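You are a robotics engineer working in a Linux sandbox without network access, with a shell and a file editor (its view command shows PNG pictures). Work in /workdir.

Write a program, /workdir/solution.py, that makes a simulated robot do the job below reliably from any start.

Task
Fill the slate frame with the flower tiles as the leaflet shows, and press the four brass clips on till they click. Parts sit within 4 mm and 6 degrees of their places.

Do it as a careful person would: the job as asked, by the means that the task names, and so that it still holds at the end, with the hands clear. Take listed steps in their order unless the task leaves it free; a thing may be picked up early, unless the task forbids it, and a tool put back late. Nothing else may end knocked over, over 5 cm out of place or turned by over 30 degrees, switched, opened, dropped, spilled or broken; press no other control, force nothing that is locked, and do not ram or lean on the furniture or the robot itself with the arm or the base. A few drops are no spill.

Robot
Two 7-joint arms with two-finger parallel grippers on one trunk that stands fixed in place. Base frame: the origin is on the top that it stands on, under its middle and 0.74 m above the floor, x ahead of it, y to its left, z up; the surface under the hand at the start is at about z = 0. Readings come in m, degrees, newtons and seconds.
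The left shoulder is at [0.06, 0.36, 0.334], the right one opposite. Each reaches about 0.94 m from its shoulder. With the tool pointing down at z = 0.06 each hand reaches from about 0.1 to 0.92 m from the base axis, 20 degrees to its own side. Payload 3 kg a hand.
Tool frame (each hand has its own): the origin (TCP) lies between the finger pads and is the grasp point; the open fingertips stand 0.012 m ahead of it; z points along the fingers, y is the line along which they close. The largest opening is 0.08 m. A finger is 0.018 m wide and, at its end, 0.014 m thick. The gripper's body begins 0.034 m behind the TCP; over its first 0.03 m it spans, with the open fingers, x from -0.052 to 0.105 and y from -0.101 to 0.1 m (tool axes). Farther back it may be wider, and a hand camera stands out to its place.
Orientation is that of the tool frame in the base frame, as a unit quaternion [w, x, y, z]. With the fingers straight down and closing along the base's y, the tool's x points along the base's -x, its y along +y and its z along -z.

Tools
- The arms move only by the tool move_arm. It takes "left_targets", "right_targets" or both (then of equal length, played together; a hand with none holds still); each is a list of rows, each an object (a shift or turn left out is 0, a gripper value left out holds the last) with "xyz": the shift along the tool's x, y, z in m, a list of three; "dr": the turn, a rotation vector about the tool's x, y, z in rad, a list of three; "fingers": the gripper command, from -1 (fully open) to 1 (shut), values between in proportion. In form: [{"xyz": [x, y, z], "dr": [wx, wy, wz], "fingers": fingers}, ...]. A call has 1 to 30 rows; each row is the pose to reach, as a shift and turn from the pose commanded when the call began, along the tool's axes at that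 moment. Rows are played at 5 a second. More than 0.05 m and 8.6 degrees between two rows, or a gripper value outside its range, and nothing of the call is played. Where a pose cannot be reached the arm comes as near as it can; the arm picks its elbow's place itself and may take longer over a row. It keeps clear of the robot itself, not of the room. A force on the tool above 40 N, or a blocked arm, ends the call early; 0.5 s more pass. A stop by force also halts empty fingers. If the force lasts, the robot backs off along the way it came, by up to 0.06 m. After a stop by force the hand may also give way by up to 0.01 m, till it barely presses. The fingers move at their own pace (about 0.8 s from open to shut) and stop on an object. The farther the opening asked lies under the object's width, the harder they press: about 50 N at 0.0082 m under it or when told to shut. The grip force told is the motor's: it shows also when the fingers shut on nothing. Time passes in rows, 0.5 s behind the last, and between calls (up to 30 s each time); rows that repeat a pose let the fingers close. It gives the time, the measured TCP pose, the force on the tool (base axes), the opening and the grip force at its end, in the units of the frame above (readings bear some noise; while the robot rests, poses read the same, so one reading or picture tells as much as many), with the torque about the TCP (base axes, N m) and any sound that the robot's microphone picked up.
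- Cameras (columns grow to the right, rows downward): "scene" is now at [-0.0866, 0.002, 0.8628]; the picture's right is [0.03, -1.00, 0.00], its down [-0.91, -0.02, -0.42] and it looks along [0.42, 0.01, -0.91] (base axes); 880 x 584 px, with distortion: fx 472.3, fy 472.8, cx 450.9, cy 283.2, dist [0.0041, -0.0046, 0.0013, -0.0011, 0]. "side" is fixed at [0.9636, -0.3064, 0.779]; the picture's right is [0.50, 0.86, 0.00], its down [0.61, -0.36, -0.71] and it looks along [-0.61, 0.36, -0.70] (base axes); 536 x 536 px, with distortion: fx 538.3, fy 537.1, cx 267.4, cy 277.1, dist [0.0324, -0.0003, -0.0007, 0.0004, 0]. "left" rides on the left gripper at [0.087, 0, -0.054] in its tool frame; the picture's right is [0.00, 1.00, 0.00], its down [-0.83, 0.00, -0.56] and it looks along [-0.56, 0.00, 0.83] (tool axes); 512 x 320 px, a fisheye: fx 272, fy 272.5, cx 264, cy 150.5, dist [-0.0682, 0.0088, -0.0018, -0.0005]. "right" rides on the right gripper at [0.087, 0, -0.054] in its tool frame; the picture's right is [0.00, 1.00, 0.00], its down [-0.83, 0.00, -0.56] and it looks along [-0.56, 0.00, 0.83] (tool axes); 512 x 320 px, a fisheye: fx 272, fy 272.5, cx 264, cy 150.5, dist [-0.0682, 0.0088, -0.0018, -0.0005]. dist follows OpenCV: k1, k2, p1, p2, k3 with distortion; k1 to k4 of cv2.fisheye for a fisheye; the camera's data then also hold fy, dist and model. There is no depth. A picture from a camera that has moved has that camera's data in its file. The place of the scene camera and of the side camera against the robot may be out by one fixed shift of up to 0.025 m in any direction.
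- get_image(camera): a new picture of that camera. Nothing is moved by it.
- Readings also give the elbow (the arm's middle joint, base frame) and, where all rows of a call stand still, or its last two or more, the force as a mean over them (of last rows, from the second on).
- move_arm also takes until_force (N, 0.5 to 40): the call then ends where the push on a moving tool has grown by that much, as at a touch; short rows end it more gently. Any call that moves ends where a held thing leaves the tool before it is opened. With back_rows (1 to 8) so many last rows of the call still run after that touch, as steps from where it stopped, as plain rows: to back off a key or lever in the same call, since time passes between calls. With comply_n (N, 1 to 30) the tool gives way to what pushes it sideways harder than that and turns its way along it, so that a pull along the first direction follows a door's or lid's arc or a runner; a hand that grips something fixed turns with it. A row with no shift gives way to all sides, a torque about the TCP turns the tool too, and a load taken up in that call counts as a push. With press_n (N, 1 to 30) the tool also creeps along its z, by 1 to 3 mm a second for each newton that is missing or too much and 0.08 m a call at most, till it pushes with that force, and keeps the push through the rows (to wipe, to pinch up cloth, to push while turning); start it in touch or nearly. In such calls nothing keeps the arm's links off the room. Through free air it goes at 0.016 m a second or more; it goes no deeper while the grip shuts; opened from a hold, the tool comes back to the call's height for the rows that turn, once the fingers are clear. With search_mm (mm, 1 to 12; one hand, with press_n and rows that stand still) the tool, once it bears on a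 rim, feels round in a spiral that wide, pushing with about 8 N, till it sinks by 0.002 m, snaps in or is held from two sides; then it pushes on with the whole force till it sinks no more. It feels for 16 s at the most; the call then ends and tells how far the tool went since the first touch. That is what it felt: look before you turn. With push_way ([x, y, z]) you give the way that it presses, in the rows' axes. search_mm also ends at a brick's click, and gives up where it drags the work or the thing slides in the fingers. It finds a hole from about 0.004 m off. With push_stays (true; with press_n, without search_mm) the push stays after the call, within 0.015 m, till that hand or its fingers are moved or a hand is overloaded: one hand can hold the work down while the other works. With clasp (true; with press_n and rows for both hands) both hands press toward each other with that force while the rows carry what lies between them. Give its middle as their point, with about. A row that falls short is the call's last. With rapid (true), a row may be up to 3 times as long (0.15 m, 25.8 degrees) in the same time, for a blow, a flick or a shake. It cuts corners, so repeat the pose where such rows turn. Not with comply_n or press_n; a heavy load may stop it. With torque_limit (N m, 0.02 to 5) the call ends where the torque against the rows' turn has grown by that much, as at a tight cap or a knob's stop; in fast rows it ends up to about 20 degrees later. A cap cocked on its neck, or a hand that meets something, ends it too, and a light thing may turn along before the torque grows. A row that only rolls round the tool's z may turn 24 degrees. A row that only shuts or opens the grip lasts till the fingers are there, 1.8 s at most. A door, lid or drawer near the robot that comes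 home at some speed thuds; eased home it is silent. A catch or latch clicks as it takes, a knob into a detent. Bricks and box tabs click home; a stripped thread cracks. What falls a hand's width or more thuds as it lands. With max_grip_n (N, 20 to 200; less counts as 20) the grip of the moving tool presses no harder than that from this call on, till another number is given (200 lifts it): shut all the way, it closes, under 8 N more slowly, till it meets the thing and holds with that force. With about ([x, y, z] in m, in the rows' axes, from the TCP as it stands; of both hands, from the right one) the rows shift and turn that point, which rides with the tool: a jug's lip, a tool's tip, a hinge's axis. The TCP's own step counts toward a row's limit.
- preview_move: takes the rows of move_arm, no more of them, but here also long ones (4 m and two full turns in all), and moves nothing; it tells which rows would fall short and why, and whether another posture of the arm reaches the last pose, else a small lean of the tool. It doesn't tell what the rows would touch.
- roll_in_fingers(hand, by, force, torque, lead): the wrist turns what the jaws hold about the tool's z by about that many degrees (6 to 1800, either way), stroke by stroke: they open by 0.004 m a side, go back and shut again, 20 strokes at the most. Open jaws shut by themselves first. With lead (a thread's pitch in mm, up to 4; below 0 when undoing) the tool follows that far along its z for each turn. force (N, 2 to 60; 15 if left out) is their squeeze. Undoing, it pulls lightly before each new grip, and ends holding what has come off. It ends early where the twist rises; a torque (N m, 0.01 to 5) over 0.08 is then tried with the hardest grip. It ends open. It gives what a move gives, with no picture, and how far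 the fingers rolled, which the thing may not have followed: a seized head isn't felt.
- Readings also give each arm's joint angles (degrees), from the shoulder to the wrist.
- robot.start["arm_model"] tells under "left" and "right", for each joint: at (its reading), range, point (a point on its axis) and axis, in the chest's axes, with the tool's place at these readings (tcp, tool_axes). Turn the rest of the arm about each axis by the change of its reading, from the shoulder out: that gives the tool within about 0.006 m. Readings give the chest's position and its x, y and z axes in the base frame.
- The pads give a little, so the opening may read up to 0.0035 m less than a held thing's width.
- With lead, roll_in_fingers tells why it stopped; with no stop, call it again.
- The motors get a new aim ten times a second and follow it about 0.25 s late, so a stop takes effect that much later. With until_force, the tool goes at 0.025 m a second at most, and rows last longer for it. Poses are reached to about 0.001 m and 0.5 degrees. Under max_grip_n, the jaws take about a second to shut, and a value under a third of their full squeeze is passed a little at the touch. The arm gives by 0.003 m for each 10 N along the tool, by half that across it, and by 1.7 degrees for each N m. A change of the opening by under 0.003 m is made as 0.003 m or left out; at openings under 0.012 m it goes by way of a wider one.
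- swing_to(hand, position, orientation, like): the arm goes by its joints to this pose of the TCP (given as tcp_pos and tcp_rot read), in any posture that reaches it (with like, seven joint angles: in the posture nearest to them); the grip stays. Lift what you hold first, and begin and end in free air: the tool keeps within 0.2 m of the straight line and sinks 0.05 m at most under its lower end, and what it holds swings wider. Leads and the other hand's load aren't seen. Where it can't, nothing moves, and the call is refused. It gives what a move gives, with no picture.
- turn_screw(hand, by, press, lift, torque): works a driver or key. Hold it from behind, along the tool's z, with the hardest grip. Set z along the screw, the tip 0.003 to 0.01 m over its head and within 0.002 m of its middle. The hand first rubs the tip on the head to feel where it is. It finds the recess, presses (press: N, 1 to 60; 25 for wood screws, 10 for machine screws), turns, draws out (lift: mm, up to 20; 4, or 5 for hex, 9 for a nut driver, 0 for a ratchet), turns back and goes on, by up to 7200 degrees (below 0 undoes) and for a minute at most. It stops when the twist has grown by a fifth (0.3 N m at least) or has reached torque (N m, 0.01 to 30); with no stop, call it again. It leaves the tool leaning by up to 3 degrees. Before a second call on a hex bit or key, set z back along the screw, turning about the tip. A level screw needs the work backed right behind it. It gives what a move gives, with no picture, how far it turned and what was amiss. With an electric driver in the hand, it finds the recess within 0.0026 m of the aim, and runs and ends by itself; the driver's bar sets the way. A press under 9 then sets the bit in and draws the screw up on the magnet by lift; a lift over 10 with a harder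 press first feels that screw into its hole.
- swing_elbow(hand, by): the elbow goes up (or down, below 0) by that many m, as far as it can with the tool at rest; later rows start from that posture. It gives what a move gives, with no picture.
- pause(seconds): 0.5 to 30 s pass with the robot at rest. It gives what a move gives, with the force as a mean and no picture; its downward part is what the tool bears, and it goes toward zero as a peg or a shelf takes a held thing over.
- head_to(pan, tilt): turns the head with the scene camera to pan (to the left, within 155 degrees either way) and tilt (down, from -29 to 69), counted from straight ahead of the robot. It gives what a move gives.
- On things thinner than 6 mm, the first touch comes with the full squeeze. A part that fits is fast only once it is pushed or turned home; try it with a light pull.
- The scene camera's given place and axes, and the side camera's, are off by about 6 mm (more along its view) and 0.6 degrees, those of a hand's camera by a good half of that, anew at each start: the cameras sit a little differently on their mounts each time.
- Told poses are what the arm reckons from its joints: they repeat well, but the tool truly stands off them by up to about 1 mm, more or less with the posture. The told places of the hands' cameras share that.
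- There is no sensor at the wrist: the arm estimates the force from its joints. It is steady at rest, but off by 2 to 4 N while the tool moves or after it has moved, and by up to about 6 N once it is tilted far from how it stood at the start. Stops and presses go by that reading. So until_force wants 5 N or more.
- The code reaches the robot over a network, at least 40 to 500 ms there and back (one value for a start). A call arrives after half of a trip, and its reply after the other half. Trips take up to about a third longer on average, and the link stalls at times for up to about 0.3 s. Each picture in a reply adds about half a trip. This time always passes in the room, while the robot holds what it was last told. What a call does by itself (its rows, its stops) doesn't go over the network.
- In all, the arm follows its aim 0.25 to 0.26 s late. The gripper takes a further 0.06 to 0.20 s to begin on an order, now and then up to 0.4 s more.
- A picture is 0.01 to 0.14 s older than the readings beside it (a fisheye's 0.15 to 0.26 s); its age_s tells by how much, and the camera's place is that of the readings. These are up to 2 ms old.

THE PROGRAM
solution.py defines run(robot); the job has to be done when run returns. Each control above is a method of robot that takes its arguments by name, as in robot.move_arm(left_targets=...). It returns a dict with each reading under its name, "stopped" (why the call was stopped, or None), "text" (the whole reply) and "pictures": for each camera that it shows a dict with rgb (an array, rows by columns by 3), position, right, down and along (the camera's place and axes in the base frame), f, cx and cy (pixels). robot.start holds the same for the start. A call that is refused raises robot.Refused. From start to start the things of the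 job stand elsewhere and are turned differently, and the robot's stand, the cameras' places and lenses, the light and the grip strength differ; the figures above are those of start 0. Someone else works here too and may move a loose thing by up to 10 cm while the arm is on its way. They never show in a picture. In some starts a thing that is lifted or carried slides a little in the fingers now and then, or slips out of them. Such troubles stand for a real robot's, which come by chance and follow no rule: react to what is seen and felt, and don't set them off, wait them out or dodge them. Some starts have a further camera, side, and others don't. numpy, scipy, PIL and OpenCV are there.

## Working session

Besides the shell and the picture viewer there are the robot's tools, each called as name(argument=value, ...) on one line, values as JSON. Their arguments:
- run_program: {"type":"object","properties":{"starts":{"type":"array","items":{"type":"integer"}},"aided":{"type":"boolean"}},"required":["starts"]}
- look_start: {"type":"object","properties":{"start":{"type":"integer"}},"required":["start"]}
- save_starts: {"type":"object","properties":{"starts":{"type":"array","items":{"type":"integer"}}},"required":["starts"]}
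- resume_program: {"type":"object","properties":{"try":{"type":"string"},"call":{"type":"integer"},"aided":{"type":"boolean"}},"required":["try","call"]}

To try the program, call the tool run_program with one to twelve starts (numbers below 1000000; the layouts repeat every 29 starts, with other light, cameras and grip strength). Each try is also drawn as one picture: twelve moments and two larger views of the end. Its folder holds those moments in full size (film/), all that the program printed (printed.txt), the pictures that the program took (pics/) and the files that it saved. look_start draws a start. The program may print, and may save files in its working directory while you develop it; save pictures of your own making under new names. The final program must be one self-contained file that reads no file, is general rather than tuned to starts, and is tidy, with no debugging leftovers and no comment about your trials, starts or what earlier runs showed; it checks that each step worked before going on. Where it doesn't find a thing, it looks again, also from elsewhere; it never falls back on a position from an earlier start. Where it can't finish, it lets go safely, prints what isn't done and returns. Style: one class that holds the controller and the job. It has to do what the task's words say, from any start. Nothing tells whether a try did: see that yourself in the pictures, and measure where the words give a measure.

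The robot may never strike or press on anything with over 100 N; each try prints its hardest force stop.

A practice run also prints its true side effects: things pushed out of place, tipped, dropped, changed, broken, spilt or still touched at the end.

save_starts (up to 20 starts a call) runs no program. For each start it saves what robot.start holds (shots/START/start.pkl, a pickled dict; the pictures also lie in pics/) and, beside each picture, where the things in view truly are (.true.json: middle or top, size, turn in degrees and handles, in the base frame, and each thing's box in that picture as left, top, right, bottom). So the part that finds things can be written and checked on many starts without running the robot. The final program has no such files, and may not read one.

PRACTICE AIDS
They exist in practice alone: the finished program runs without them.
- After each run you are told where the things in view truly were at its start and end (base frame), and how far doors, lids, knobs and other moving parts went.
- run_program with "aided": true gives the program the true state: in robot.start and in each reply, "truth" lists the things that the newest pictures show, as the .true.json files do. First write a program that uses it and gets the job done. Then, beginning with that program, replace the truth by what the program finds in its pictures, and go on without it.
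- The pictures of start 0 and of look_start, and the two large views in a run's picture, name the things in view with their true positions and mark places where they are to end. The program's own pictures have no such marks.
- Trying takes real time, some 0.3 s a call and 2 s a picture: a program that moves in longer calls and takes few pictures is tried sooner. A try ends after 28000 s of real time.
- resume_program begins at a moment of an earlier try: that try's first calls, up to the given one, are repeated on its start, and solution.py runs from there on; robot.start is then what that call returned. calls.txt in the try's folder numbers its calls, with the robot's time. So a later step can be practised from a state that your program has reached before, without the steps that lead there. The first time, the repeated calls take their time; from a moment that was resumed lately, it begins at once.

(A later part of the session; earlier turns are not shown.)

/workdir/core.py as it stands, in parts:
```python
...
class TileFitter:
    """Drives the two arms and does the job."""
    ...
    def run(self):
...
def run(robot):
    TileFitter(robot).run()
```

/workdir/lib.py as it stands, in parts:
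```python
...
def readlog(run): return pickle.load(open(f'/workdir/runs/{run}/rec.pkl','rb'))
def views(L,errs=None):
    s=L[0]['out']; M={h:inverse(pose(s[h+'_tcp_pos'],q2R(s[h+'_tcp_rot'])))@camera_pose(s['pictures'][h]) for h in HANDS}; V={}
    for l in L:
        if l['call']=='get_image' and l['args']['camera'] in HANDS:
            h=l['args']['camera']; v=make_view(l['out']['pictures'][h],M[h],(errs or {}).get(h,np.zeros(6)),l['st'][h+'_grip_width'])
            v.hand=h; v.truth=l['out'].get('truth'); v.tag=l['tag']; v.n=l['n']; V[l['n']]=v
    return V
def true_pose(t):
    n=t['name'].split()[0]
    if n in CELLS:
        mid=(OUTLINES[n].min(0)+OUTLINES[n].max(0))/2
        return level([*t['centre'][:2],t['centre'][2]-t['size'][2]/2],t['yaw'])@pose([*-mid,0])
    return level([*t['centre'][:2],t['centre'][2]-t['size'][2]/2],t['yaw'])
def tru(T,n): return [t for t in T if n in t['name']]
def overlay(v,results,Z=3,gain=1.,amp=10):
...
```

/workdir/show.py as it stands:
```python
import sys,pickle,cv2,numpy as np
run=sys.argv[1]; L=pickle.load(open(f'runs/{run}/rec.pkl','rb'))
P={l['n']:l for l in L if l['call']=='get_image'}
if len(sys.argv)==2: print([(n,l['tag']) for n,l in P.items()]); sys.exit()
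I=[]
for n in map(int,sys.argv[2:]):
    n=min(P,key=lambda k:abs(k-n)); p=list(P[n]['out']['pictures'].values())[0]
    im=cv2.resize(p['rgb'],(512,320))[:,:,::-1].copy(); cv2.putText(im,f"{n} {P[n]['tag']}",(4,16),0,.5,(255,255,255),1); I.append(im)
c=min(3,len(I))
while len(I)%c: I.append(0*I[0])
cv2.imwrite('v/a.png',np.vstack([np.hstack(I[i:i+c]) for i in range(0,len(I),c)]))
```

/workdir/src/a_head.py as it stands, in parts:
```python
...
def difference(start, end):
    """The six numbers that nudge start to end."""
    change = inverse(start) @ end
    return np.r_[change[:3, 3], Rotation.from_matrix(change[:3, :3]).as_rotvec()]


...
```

```bash
cd /workdir && grep -E "^(#|plan|gap|seat|PRINT|flecks)" runs/016_start2/trace.txt | cut -c1-200 | head -130
```

```text
# survey 2.5s foot 0.550
#   frame [321. -67.  12.] ERR [0.7 3.1 0.5] dyaw 179.9 tilt 0/0
#   teal [435. 305.   0.] ERR [ -2.3  -1.1 -12. ] dyaw -0.6 tilt 0/0
#   red [ 210. -265.    0.] ERR [ -3.2   7.2 -11.5] dyaw -0.0 tilt 0/0
#   purple [ 424. -426.   12.] ERR [0.1 0.9 0. ] dyaw -0.9 tilt 0/0
#   orange [169. -22.   1.] ERR [1.5 3.7 1.2] dyaw 0.5 tilt 8/0
#   yellow [363. 132.   0.] ERR [ -2.3   2.1 -11.5] dyaw -1.3 tilt 0/0
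#   green [ 183. -429.    7.] ERR [ 2.9 -0.   1.8] dyaw -1.3 tilt 12/15
#   pink [171. 253.   0.] ERR [-4.   3.8  0.5] dyaw -0.6 tilt 0/0
#   blue [ 366. -277.    0.] ERR [  1.9  -2.4 -12. ] dyaw -0.1 tilt 0/0
# calibrate 0.4s left sup 0.75 mount [-0.66  2.85 -2.74  0.08 -0.13 -0.06] ERR [-0.2 -1.4  0.4] dyaw 179.7 tilt 0/0
# calibrate 0.4s right sup 0.69 mount [-2.67  2.5   1.17  0.44 -0.07  0.05] ERR [ 0.7 -0.7  0.5] dyaw 179.8 tilt 0/0
flecks -0.059264682 89.81458840821153
# survey 2.4s foot 0.554
#   teal [435. 305.  12.] ERR [-2. -1. -0.] dyaw 0.1 tilt 0/0
#   red [ 210. -268.    0.] ERR [ -3.1   4.2 -11.5] dyaw -0.3 tilt 0/0
#   purple [ 423. -429.   12.] ERR [-0.8 -2.   0. ] dyaw -0.9 tilt 0/0
#   orange [169. -26.   0.] ERR [0.9 0.2 0.5] dyaw -1.1 tilt 0/0
#   yellow [365. 123.   0.] ERR [ -0.6  -7.2 -11.5] dyaw -1.6 tilt 0/0
#   green [ 183. -432.    7.] ERR [ 2.9 -3.1  1.8] dyaw -1.8 tilt 13/15
#   pink [174. 249.   0.] ERR [-1.5  0.3  0.5] dyaw -0.2 tilt 0/0
#   blue [ 366. -271.    1.] ERR [  1.6   3.4 -11.3] dyaw 0.9 tilt 8/0
#   clip 1 [492. -40.   0.] ERR [  3.1  -6.7 -12. ] dyaw 0.0 tilt 0/0
#   clip 2 [459.  63.  36.] ERR [ -7.9 -13.   24. ] dyaw 0.0 tilt 0/0
#   clip 3 [453. 148.  12.] ERR [-2.6 -0.4  0. ] dyaw 0.0 tilt 0/0
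#   clip 4 [ 447. -152.   36.] ERR [ -6.7 -16.   24. ] dyaw 0.0 tilt 0/0
# plan 0.2s teal
plan teal ('right', 270, 0) True
# find_again 0.2s teal lastsup 1.00 ERR [-0.4 -0.7  0. ] dyaw 0.2 tilt 0/0
# find_again 0.0s teal lastsup 1.00 ERR [-1.2 -0.9 -0. ] dyaw -0.1 tilt 0/0
# measure_load 0.0s teal sup 0.89 doubt [0.21 0.31 0.   0.   0.   0.38] held [-1.52 -0.3  23.8 ] head -89.6 tilt 0.3 ERR [-2.5 -0.8  0. ] dyaw -0.5 tilt 0/0
# measure_load 0.0s teal sup 1.00 doubt [0.44 0.2  0.42 0.   1.42 0.31] held [-1.25 -0.16 23.7 ] head -89.9 tilt 0.7 ERR [-2.6  0.2  0.1] dyaw 0.2 tilt 0/0
# follow_frame 0.0s sup 0.64 doubt [0.2  0.14 0.1 ] at [318.73 -70.59] -90.06 ERR [-1.3 -0.6  0.5] dyaw -0.1 tilt 0/0
# measure_load 0.0s teal sup 0.97 doubt [0.44 0.21 0.42 0.   1.43 0.34] held [-0.87 -0.46 23.41] head -89.8 tilt 1.1 ERR [-2.3  0.8 -0. ] dyaw 0.1 tilt 1/0
# follow_frame 0.0s sup 0.68 doubt [0.24 0.12 0.08] at [317.88 -70.66] -90.08 ERR [-2.1 -0.7  0.5] dyaw -0.1 tilt 0/0
gap teal 0.0005340064711408903
# follow_frame 0.0s sup 0.64 doubt [0.18 0.14 0.1 ] at [319.44 -70.91] -90.07 ERR [-0.6 -0.9  0.5] dyaw -0.1 tilt 0/0
seat teal 0.97 [-0.3  0.6  0.  -0.  -0.   0.4]
# plan 0.7s red
plan red ('left', 30, 24) False
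# find_again 0.2s red lastsup 0.99 ERR [ 0.5 -0.   0.5] dyaw -0.2 tilt 0/0
# find_again 0.0s red lastsup 0.99 ERR [0.5 0.  0.5] dyaw -0.2 tilt 0/0
# measure_load 0.0s red sup 1.00 doubt [0.85 0.38 0.   0.   0.   1.55] held [-11.    -0.91  21.9 ] head 29.3 tilt 23.8 ERR [1.2 1.  0. ] dyaw 0.5 tilt 0/0
# free_spot 0.1s 
# measure_load 0.0s red sup 1.00 doubt [0.48 0.31 1.55 0.   1.58 0.53] held [-11.15  -0.86  20.53] head 29.3 tilt 24.0 ERR [ 0.5 -2.5  0.7] dyaw -0.1 tilt 0/0
# plan 0.2s red
plan red ('right', 210, 0) True
# find_again 0.2s red lastsup 1.00 ERR [0.2 2.2 0.5] dyaw -0.4 tilt 0/0
# find_again 0.0s red lastsup 1.00 ERR [0.2 2.  0.5] dyaw -0.4 tilt 0/0
# measure_load 0.0s red sup 0.81 doubt [0.36 0.8  0.   0.   0.   0.54] held [-4.15 -0.54 23.8 ] head -150.3 tilt 0.1 ERR [-1.6  6.1  0.5] dyaw 0.7 tilt 0/0
# measure_load 0.0s red sup 0.83 doubt [0.49 0.48 0.76 0.   1.6  0.42] held [-4.32 -0.59 20.04] head -150.1 tilt 0.4 ERR [-1.7  5.3  4. ] dyaw -0.3 tilt 1/0
# follow_frame 0.0s sup 0.54 doubt [2.   0.24 0.22] at [320.5  -70.91] -90.03 ERR [ 0.5 -0.9  0.5] dyaw -0.0 tilt 0/0
# measure_load 0.0s red sup 0.80 doubt [0.49 0.47 0.75 0.   1.6  0.42] held [-4.29 -0.64 20.08] head -150.2 tilt 0.3 ERR [-2.1  6.1  3.7] dyaw -0.3 tilt 1/0
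# follow_frame 0.0s sup 0.56 doubt [2.   0.22 0.2 ] at [320.25 -70.91] -90.01 ERR [ 0.2 -0.9  0.5] dyaw -0.0 tilt 0/0
gap red 0.01187844286021648
gap after search red 0.008941150986046812
PRINT red: it didn't go in
# free_spot 0.1s 
# measure_load 0.0s red sup 0.95 doubt [0.49 0.43 0.82 0.   1.6  0.41] held [-4.07 -0.65 27.14] head -150.1 tilt 0.2 ERR [-5.7  0.1 -4.7] dyaw 0.8 tilt 0/6
# plan 0.2s red
plan red ('right', 180, 0) True
# find_again 0.2s red lastsup 1.00 ERR [0.7 0.5 0.5] dyaw 0.3 tilt 0/0
# find_again 0.0s red lastsup 0.85 ERR [0.5 0.5 2. ] dyaw 0.1 tilt 3/0
# measure_load 0.0s red sup 1.00 doubt [0.21 0.18 0.   0.   0.   0.46] held [-0.24  0.18 23.98] head 179.7 tilt 0.1 ERR [0.4 0.3 2. ] dyaw 0.3 tilt 3/0
# free_spot 0.1s 
# measure_load 0.0s red sup 1.00 doubt [0.43 0.16 0.48 0.   1.43 0.39] held [-0.83  0.2  24.51] head 179.8 tilt 0.7 ERR [-0.6  0.9  1.7] dyaw 0.0 tilt 1/4
# plan 0.2s red
plan red ('right', 45, 0) True
# find_again 0.2s red lastsup 0.53 ERR [2.  0.1 0.5] dyaw -0.6 tilt 0/0
# find_again 0.0s red lastsup 0.88 ERR [ 0.5 -0.4  3.5] dyaw 0.5 tilt 2/0
# measure_load 0.0s red sup 0.92 doubt [1.21 0.73 0.   0.   0.   2.57] held [ 0.24 -0.25 24.3 ] head 44.4 tilt 0.0 ERR [-0.6  0.1  3.5] dyaw 1.1 tilt 2/0
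# free_spot 0.1s 
# measure_load 0.0s red sup 1.00 doubt [0.49 0.44 2.31 0.   1.7  0.56] held [ 0.23 -0.34 23.35] head 44.4 tilt 0.0 ERR [0.2 0.2 3.3] dyaw 2.1 tilt 0/3
# plan 0.2s red
plan red ('right', 240, 0) True
# find_again 0.2s red lastsup 1.00 ERR [-0.5 -0.1  0.5] dyaw 0.5 tilt 0/0
# find_again 0.0s red lastsup 1.00 ERR [-0.7 -0.3  0.5] dyaw 0.5 tilt 0/0
# measure_load 0.0s red sup 0.85 doubt [0.34 0.57 0.   0.   0.   0.52] held [-1.77 -0.27 24.1 ] head -120.1 tilt 0.2 ERR [-1.1 -0.5  0.5] dyaw -0.5 tilt 0/0
# measure_load 0.0s red sup 0.71 doubt [0.47 0.4  0.65 0.   1.41 0.44] held [-1.82 -0.37 23.96] head -120.3 tilt 0.1 ERR [-1.8  1.2 -0.1] dyaw 0.1 tilt 1/0
# follow_frame 0.0s sup 0.82 doubt [0.69 0.23 0.23] at [319.24 -69.92] -90.08 ERR [-0.8  0.1  0.5] dyaw -0.1 tilt 0/0
# measure_load 0.0s red sup 0.55 doubt [0.49 0.48 0.92 0.   1.46 0.46] held [-1.72 -0.44 24.47] head -120.3 tilt 0.1 ERR [-1.5  1.9  0. ] dyaw 0.2 tilt 0/0
# follow_frame 0.0s sup 0.91 doubt [0.44 0.21 0.19] at [319.24 -68.17] -90.07 ERR [-0.8  1.8  0.5] dyaw -0.1 tilt 0/0
gap red 9.433707336435615e-05
# follow_frame 0.1s sup 0.58 doubt [0.32 0.22 0.21] at [319.71 -70.39] -90.16 ERR [-0.3 -0.4  0.5] dyaw -0.2 tilt 0/0
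seat red 0.86 [-1.3  0.5  0.  -0.   0.  -0.1]
# plan 0.5s purple
plan purple ('right', 150, 0) True
# find_again 0.2s purple lastsup 1.00 ERR [0.8 1.1 0. ] dyaw 0.1 tilt 0/0
# find_again 0.0s purple lastsup 0.94 ERR [ 0.8  1.3 -0. ] dyaw 0.3 tilt 0/0
# measure_load 0.0s purple sup 1.00 doubt [0.36 0.18 0.   0.   0.   0.4 ] held [-1.71  1.59 24.  ] head 150.6 tilt 0.0 ERR [0.5 1.8 0. ] dyaw -0.2 tilt 0/0
# measure_load 0.0s purple sup 1.00 doubt [0.46 0.29 0.89 0.   1.34 0.41] held [-1.5   1.8  24.93] head 150.5 tilt 0.2 ERR [ 0.8  2.6 -0.4] dyaw -0.1 tilt 0/0
# follow_frame 0.0s sup 0.95 doubt [0.17 0.29 0.11] at [320.57 -68.6 ] -90.18 ERR [0.6 1.4 0.5] dyaw -0.2 tilt 0/0
# measure_load 0.0s purple sup 1.00 doubt [0.46 0.3  0.9  0.   1.32 0.4 ] held [-1.28  1.93 25.7 ] head 150.6 tilt 0.6 ERR [ 0.8  2.  -1.8] dyaw -0.3 tilt 0/0
# follow_frame 0.0s sup 0.83 doubt [0.13 0.25 0.11] at [321.54 -67.75] -90.08 ERR [1.5 2.2 0.5] dyaw -0.1 tilt 0/0
gap purple -0.001230051932980411
# follow_frame 0.0s sup 1.00 doubt [0.14 0.13 0.11] at [321.29 -68.46] -90.07 ERR [1.3 1.5 0.5] dyaw -0.1 tilt 0/0
seat purple 1.0 [ 0.7  0.3  0.  -0.   0.  -0.1]
# plan 0.2s orange
plan orange ('left', 195, 0) True
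# find_again 0.2s orange lastsup 0.98 ERR [-0.2  0.6  0.5] dyaw -1.0 tilt 0/0
# find_again diag KeyError('orange')
PRINT orange: it isn't where it was
# survey 2.4s foot 0.554
#   orange [141.  41.   0.] ERR [-3.2  0.6  0.5] dyaw -0.5 tilt 0/0
#   yellow [363. 124.   0.] ERR [ -1.9  -6.3 -11.5] dyaw -1.8 tilt 0/0
#   green [ 183. -431.    7.] ERR [ 2.9 -2.9  2. ] dyaw -1.9 tilt 14/15
#   pink [172. 249.   0.] ERR [-3.4  0.3  0.5] dyaw -0.1 tilt 0/0
#   blue [ 365. -280.   -0.] ERR [ -0.3  -5.3 -12. ] dyaw -0.0 tilt 0/0
#   clip 1 [492. -39.   0.] ERR [  3.   -6.4 -12. ] dyaw 0.0 tilt 0/0
#   clip 2 [459.  63.  36.] ERR [ -8.1 -13.   24. ] dyaw 0.0 tilt 0/0
#   clip 3 [456. 140.  -0.] ERR [  0.1  -7.7 -12. ] dyaw 0.0 tilt 0/0
#   clip 4 [ 447. -151.   36.] ERR [ -7.2 -14.8  24. ] dyaw 0.0 tilt 0/0
# plan 0.5s orange
plan orange ('right', 240, 0) False
# find_again 0.2s orange lastsup 0.93 ERR [-1.   0.8  0.5] dyaw -0.6 tilt 0/0
# find_again 0.0s orange lastsup 0.91 ERR [-0.9  0.7  0.5] dyaw -0.5 tilt 0/0
# measure_load 0.0s orange sup 0.96 doubt [0.51 0.72 0.   0.   0.   0.65] held [-0.41  0.46 23.8 ] head -119.6 tilt 0.3 ERR [-1.5 -0.6  0.5] dyaw -1.0 tilt 0/0
# free_spot 0.1s 
# measure_load 0.0s orange sup 0.92 doubt [0.49 0.46 0.96 0.   1.47 0.46] held [-0.68  0.59 22.73] head -119.9 tilt 0.4 ERR [-0.9 -1.9  1.1] dyaw -0.7 tilt 1/0
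# plan 0.2s orange
plan orange ('right', 180, 0) True
# find_again 0.2s orange lastsup 0.90 ERR [0.7 0.6 0.5] dyaw -0.5 tilt 0/0
# find_again 0.1s orange lastsup 0.80 ERR [ 2.1 -0.5  4.3] dyaw -0.6 tilt 3/0
# measure_load 0.0s orange sup 1.00 doubt [0.21 0.19 0.   0.   0.   0.47] held [-0.17  0.18 23.85] head 179.6 tilt 0.3 ERR [ 1.8 -0.5  4.3] dyaw -0.2 tilt 3/0
# free_spot 0.1s 
# measure_load 0.0s orange sup 0.92 doubt [0.44 0.19 0.48 0.   1.45 0.4 ] held [-1.27  0.06 25.04] head 179.8 tilt 1.3 ERR [-0.3  1.2  2.5] dyaw 0.2 tilt 1/3
# plan 0.2s orange
plan orange ('right', 150, 0) True
# find_again 0.2s orange lastsup 0.88 ERR [1.1 0.7 0.5] dyaw -1.2 tilt 0/0
# find_again 0.1s orange lastsup 0.88 ERR [0.7 0.5 0.5] dyaw -0.9 tilt 0/0
```

View /workdir/runs/016_start2/film.png

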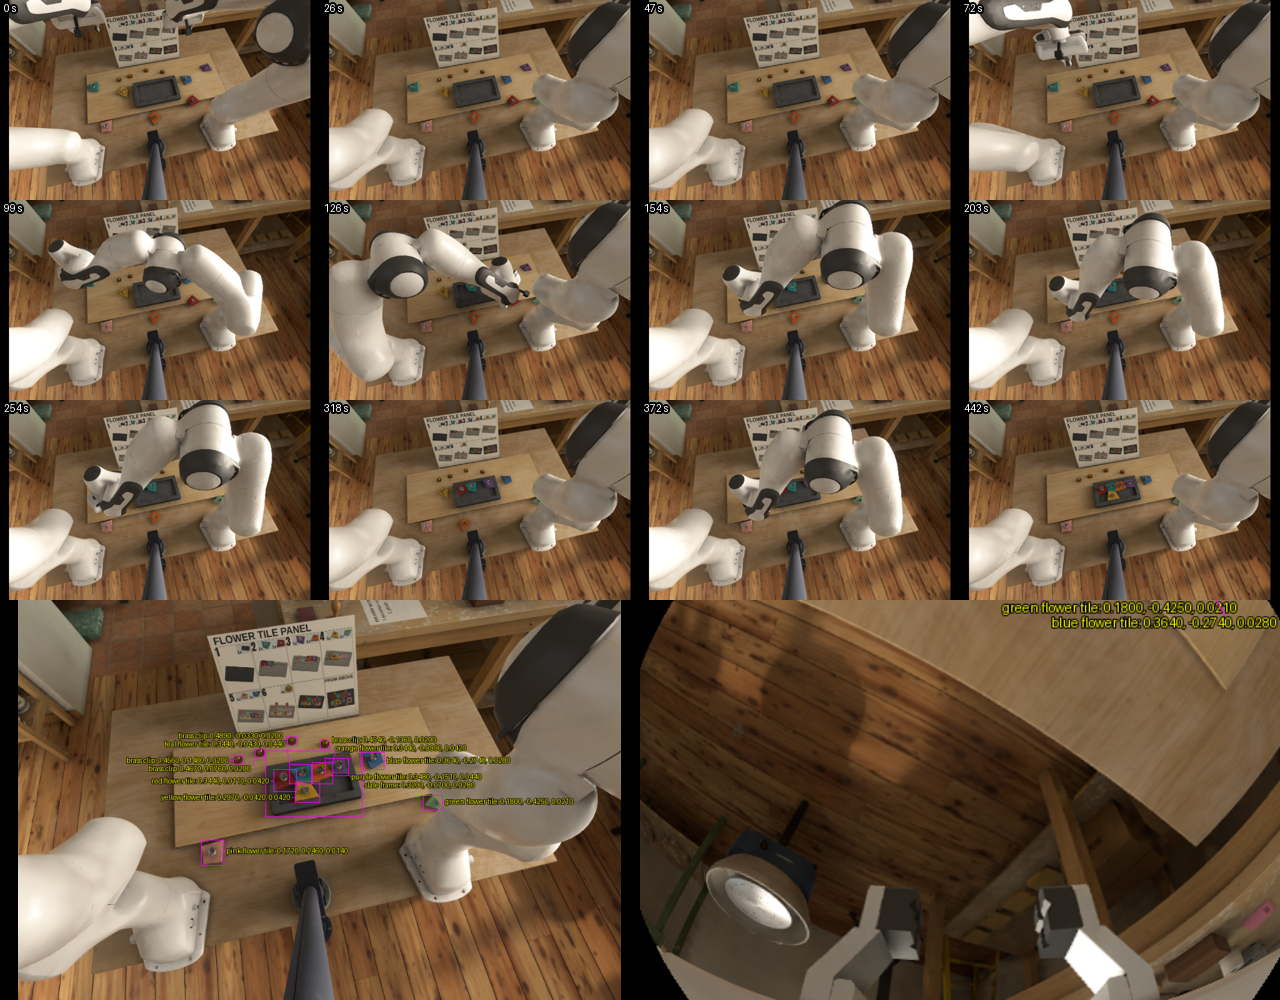

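```bash
cd /workdir
cat > replay.py <<'E'
"""replays a recorded run through the current core, as long as the calls match"""
from lib import *
import core
class Stop(Exception): pass
class Mock:
    class Refused(Exception): pass
    def __init__(s,L,until=10**9): s.L=L; s.i=0; s.start=L[0]['out']; s.until=until; s.truth=s.start.get('truth'); s.tag=''
    def say(s,*a): pass
    def __getattr__(s,name):
        def f(**k):
            s.i+=1
            if s.i>=len(s.L) or s.L[s.i]['n']>s.until or s.L[s.i]['call']!=name: raise Stop
            return s.L[s.i]['out']
        return f
def state(run,until):
    L=readlog(run); f=TileFitter(Mock(L,until))
    try: f.run()
    except Stop: pass
    return f,L
E
grep -n -E "^[0-9]|^plan|^gap" runs/016_start2/trace.txt | sed -n 55,95p | cut -c1-170; python3 show.py 016_start2
```

```text
97:80 140.8 move_ l [0.2748, 0.171, 0.0355] F [-1.9, -1.4, 2.6] w 0.0275 36.2 {'until_force': 9} stopped in row 7 (left hand): the force on the tool changed by as much as
98:81 142.3 move_ l [0.2748, 0.1709, 0.0355] F [-1.6, -0.6, 1.9] w 0.0365 0.0  
99:82 144.3 move_ l [0.2869, 0.1484, 0.0949] F [-0.8, -1.6, 1.4] w 0.0365 0.0  
101:plan red ('right', 210, 0) True
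102:83 148.1 swing l [0.2595, 0.6803, 0.3002] F [-1.8, -0.5, 0.0] w 0.0365 0.1  
103:84 149.6 move_ r [0.2602, -0.6799, 0.3001] F [0.5, 0.1, 0.7] w 0.0438 0.1  
104:85 154.1 swing r [0.2743, 0.1691, 0.1003] F [1.2, 0.3, 1.4] w 0.0438 0.1  
106:87 156.5 move_ r [0.2751, 0.1733, 0.0679] F [1.6, -0.1, 1.3] w 0.0438 0.1 {'until_force': 12} 
108:89 158.9 move_ r [0.2743, 0.1739, 0.0359] F [-0.3, -0.6, 1.0] w 0.0438 0.1 {'until_force': 12} 
109:90 160.5 move_ r [0.2747, 0.1737, 0.0358] F [-0.2, -0.9, 1.0] w 0.0272 36.2  
111:92 163.0 move_ r [0.2751, 0.1735, 0.0964] F [0.2, -0.6, -1.5] w 0.0272 36.0  
112:93 164.6 swing r [0.3477, 0.0097, 0.0955] F [-1.1, -0.6, 0.5] w 0.0272 36.0  
115:95 167.0 move_ r [0.3482, 0.0105, 0.0603] F [0.2, -1.1, 0.3] w 0.0272 35.7 {'until_force': 9} 
118:97 168.1 move_ r [0.3482, 0.0105, 0.0605] F [0.2, -1.1, 0.2] w 0.0272 36.1 {'until_force': 9} 
119:98 169.4 move_ r [0.3481, 0.0107, 0.0598] F [0.2, -1.1, 1.1] w 0.0272 36.6 {'until_force': 9} stopped in row 3 (right hand): the force on the tool changed by as much 
120:gap red 0.01187844286021648
121:99 181.0 move_ r [0.339, 0.009, 0.0569] F [-0.5, -1.3, 8.6] w 0.0272 35.7 {'press_n': 10, 'search_mm': 4} the right tool went since the first touch: [-0.0088, -0.0017
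122:gap after search red 0.008941150986046812
124:100 182.7 move_ r [0.3376, 0.0089, 0.0925] F [1.4, 0.1, 0.2] w 0.0272 36.3  
126:101 184.6 swing r [0.2787, 0.1681, 0.092] F [0.0, 0.5, 0.3] w 0.0272 36.7  
128:103 187.4 move_ r [0.2786, 0.1681, 0.0511] F [-0.2, -0.3, 0.0] w 0.0272 35.9 {'until_force': 9} 
129:104 189.2 move_ r [0.28, 0.1689, 0.0364] F [2.7, -1.4, 6.8] w 0.0272 36.3 {'until_force': 9} 
130:105 191.1 move_ r [0.2799, 0.169, 0.0364] F [1.0, -1.2, 1.4] w 0.0362 0.1  
131:106 193.2 move_ r [0.2782, 0.1684, 0.0976] F [-0.4, 0.2, 0.8] w 0.0362 0.1  
133:plan red ('right', 180, 0) True
134:107 194.8 move_ r [0.2782, 0.1686, 0.0982] F [0.1, 0.0, 0.8] w 0.0442 0.1  
135:108 196.3 swing r [0.2746, 0.1694, 0.1007] F [1.3, -0.1, 0.5] w 0.0442 0.0  
137:110 198.8 move_ r [0.2819, 0.1688, 0.0681] F [0.3, 0.1, 0.5] w 0.0442 0.0 {'until_force': 12} 
139:112 201.1 move_ r [0.2813, 0.1694, 0.0375] F [1.2, 0.0, 0.6] w 0.0442 0.0 {'until_force': 12} 
140:113 202.6 move_ r [0.2809, 0.1695, 0.0375] F [1.5, -0.2, 0.3] w 0.0275 36.0  
142:115 205.1 move_ r [0.2806, 0.1694, 0.0957] F [0.9, 1.0, -0.1] w 0.0275 36.2  
144:116 206.1 swing r [0.2748, 0.1692, 0.0957] F [-0.5, 1.3, -0.3] w 0.0275 35.5  
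146:118 209.0 move_ r [0.2755, 0.1689, 0.0485] F [-0.1, -0.4, 0.7] w 0.0275 36.1 {'until_force': 9} 
147:119 211.0 move_ r [0.2754, 0.1696, 0.0375] F [0.2, -0.1, 0.5] w 0.0275 36.2 {'until_force': 9} stopped in row 6 (right hand): the force on the tool changed by as much
148:120 212.5 move_ r [0.275, 0.169, 0.0375] F [0.4, 0.0, 0.3] w 0.0365 0.1  
149:121 214.5 move_ r [0.2738, 0.169, 0.1025] F [-0.3, 0.6, 0.1] w 0.0365 0.0  
151:plan red ('right', 45, 0) True
152:122 216.2 move_ r [0.2738, 0.1691, 0.1024] F [-0.2, 0.7, 0.0] w 0.0445 0.0  
153:123 220.2 swing r [0.2747, 0.1693, 0.1013] F [0.0, -0.4, -1.0] w 0.0445 0.1  
155:125 222.7 move_ r [0.2778, 0.1686, 0.0676] F [0.7, -0.3, 0.6] w 0.0445 0.1 {'until_force': 12} 
157:127 224.9 move_ r [0.2768, 0.1676, 0.0393] F [0.4, 0.1, 0.3] w 0.0445 0.0 {'until_force': 12} 
[(6, 'survey'), (8, 'survey'), (12, 'survey'), (14, 'survey'), (17, 'calibrate'), (19, 'calibrate'), (21, 'calibrate'), (23, 'calibrate'), (25, 'calibrate'), (28, 'calibrate'), (30, 'calibrate'), (32, 'calibrate'), (34, 'calibrate'), (36, 'calibrate'), (40, 'survey'), (42, 'survey'), (46, 'survey'), (48, 'survey'), (51, 'plan'), (53, 'find_again'), (56, 'find_again'), (59, 'measure_load'), (61, 'follow_frame'), (66, 'follow_frame'), (70, 'plan'), (72, 'find_again'), (75, 'find_again'), (78, 'free_spot'), (86, 'plan'), (88, 'find_again'), (91, 'find_again'), (94, 'measure_load'), (96, 'follow_frame'), (102, 'free_spot'), (109, 'plan'), (111, 'find_again'), (114, 'find_again'), (117, 'free_spot'), (124, 'plan'), (126, 'find_again'), (129, 'find_again'), (132, 'free_spot'), (139, 'plan'), (141, 'find_again'), (144, 'find_again'), (147, 'measure_load'), (149, 'follow_frame'), (154, 'follow_frame'), (157, 'plan'), (159, 'find_again'), (162, 'find_again'), (165, 'measure_load'),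 (167, 'follow_frame'), (172, 'follow_frame'), (176, 'plan'), (178, 'find_again'), (183, 'survey'), (185, 'survey'), (189, 'survey'), (191, 'survey'), (194, 'plan'), (196, 'find_again'), (199, 'find_again'), (202, 'free_spot'), (209, 'plan'), (211, 'find_again'), (214, 'find_again'), (217, 'free_spot'), (224, 'plan'), (226, 'find_again'), (229, 'find_again'), (233, 'measure_load'), (235, 'follow_frame'), (240, 'follow_frame'), (244, 'plan'), (246, 'find_again'), (249, 'find_again'), (253, 'measure_load'), (255, 'follow_frame'), (260, 'follow_frame')]
```

```bash
cd /workdir && cat > dbg.py <<'E'
"""python3 dbg.py RUN n n ..: overlays of the last fits made on these pictures -> v/a.png"""
from replay import *
run=sys.argv[1]; ns=list(map(int,sys.argv[2:])); fit0=core.fit; R={}
L=readlog(run); m=Mock(L,max(ns)); f=TileFitter(m); look0=f.look
def look(h):
    v=look0(h); v.n=L[m.i]['n']; R[v.n]=(v,{}); return v
f.look=look
def fit(views,name,*a,**k):
    r=fit0(views,name,*a,**k)
    if hasattr(views[-1],'n'): R[views[-1].n][1][name]=r
    return r
core.fit=fit
try: f.run()
except Stop: pass
I=[]
for n in ns:
    if n not in R: print('no',n,m.i); continue
    v,rs=R[n]; im=overlay(v,rs.values(),2,gain=min(2.5,150/np.percentile(v.rgb,70)),amp=5); cv2.putText(im,str(n),(5,25),0,.8,(255,255,255),2); I.append(im)
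if len(I)>1:
    if len(I)%2: I.append(0*I[0])
    I=[np.hstack(I[i:i+2]) for i in range(0,len(I),2)]
cv2.imwrite('v/a.png',np.vstack(I))
E
python3 dbg.py 016_start2 88 91 94 111
```

```text
red: it didn't go in
```

View /workdir/v/a.png

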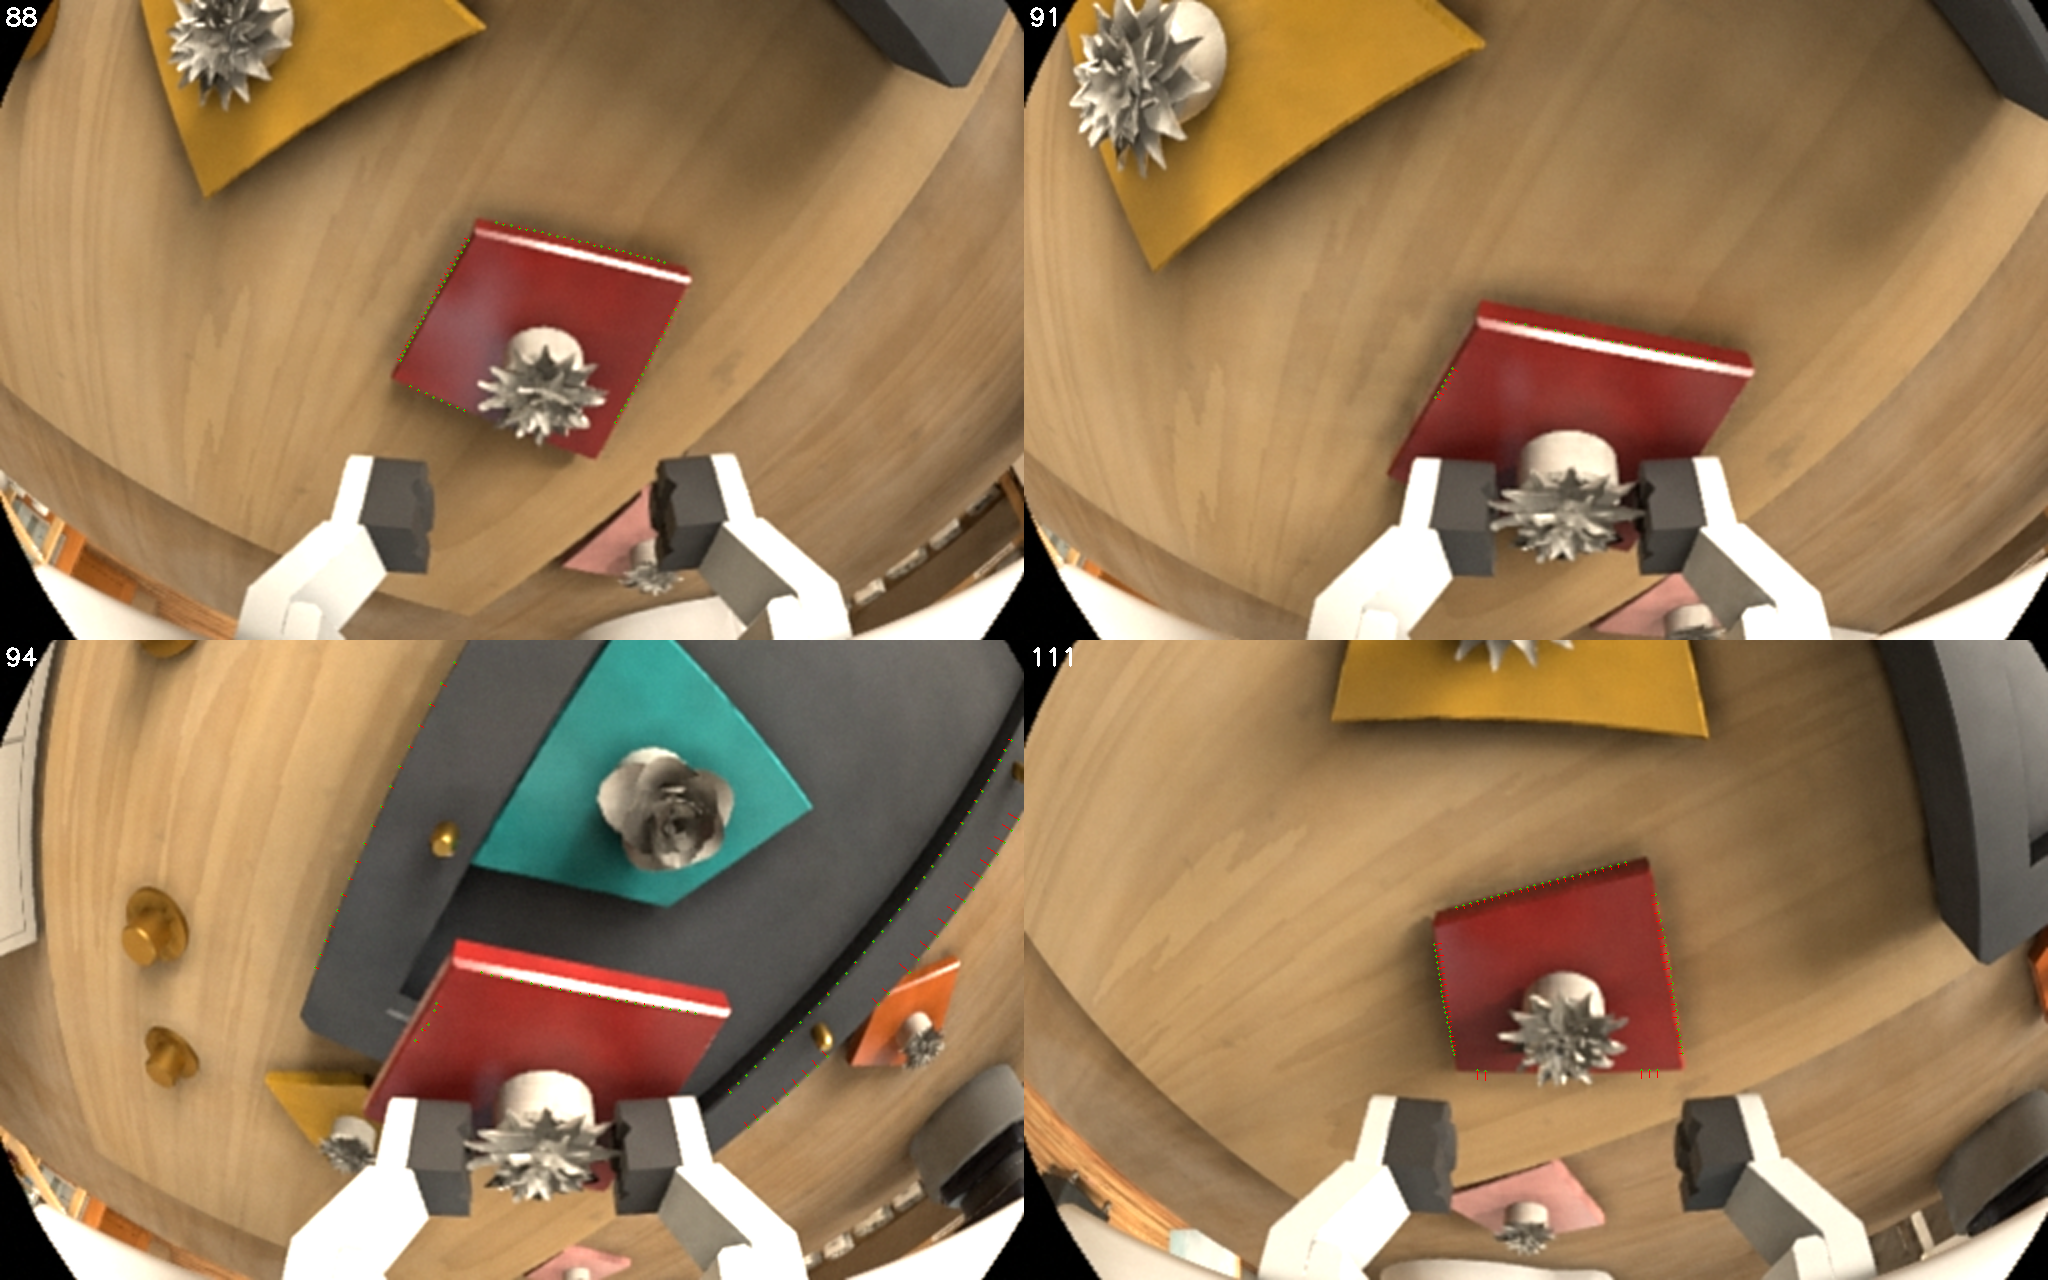

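```bash
cd /workdir && cat > w2.py <<'E'
from lib import *
run=sys.argv[1]; h=sys.argv[2]
L=readlog(run); V=views(L); g=true_pose(tru(L[0]['out']['truth'],'slate')[0]); g[2,3]=.012
W=[v for v in V.values() if v.hand==h and v.tag in('cal','calibrate')][:5]
r=fit(W,'frame',g,[.01,.01,.0005,.05,.05,.05],(14,8,4,2.5,2.5),mount_spread=[.004]*3+[.008]*3)
print(r.support,r.mount*U,difference(g,r.pose)*U,r.swell)
I=[overlay(v,[r],2,1.3,10) for v in W[:4]]
cv2.imwrite('v/a.png',np.vstack([np.hstack(I[:2]),np.hstack(I[2:4])]))
E
python3 w2.py 016_start2 right
```

```text
0.6909667194928685 [-2.68  2.5   1.17  0.44 -0.06  0.04] [ 0.65  0.7  -0.   -0.22 -0.05 -0.18] 0.2995750073281476
```

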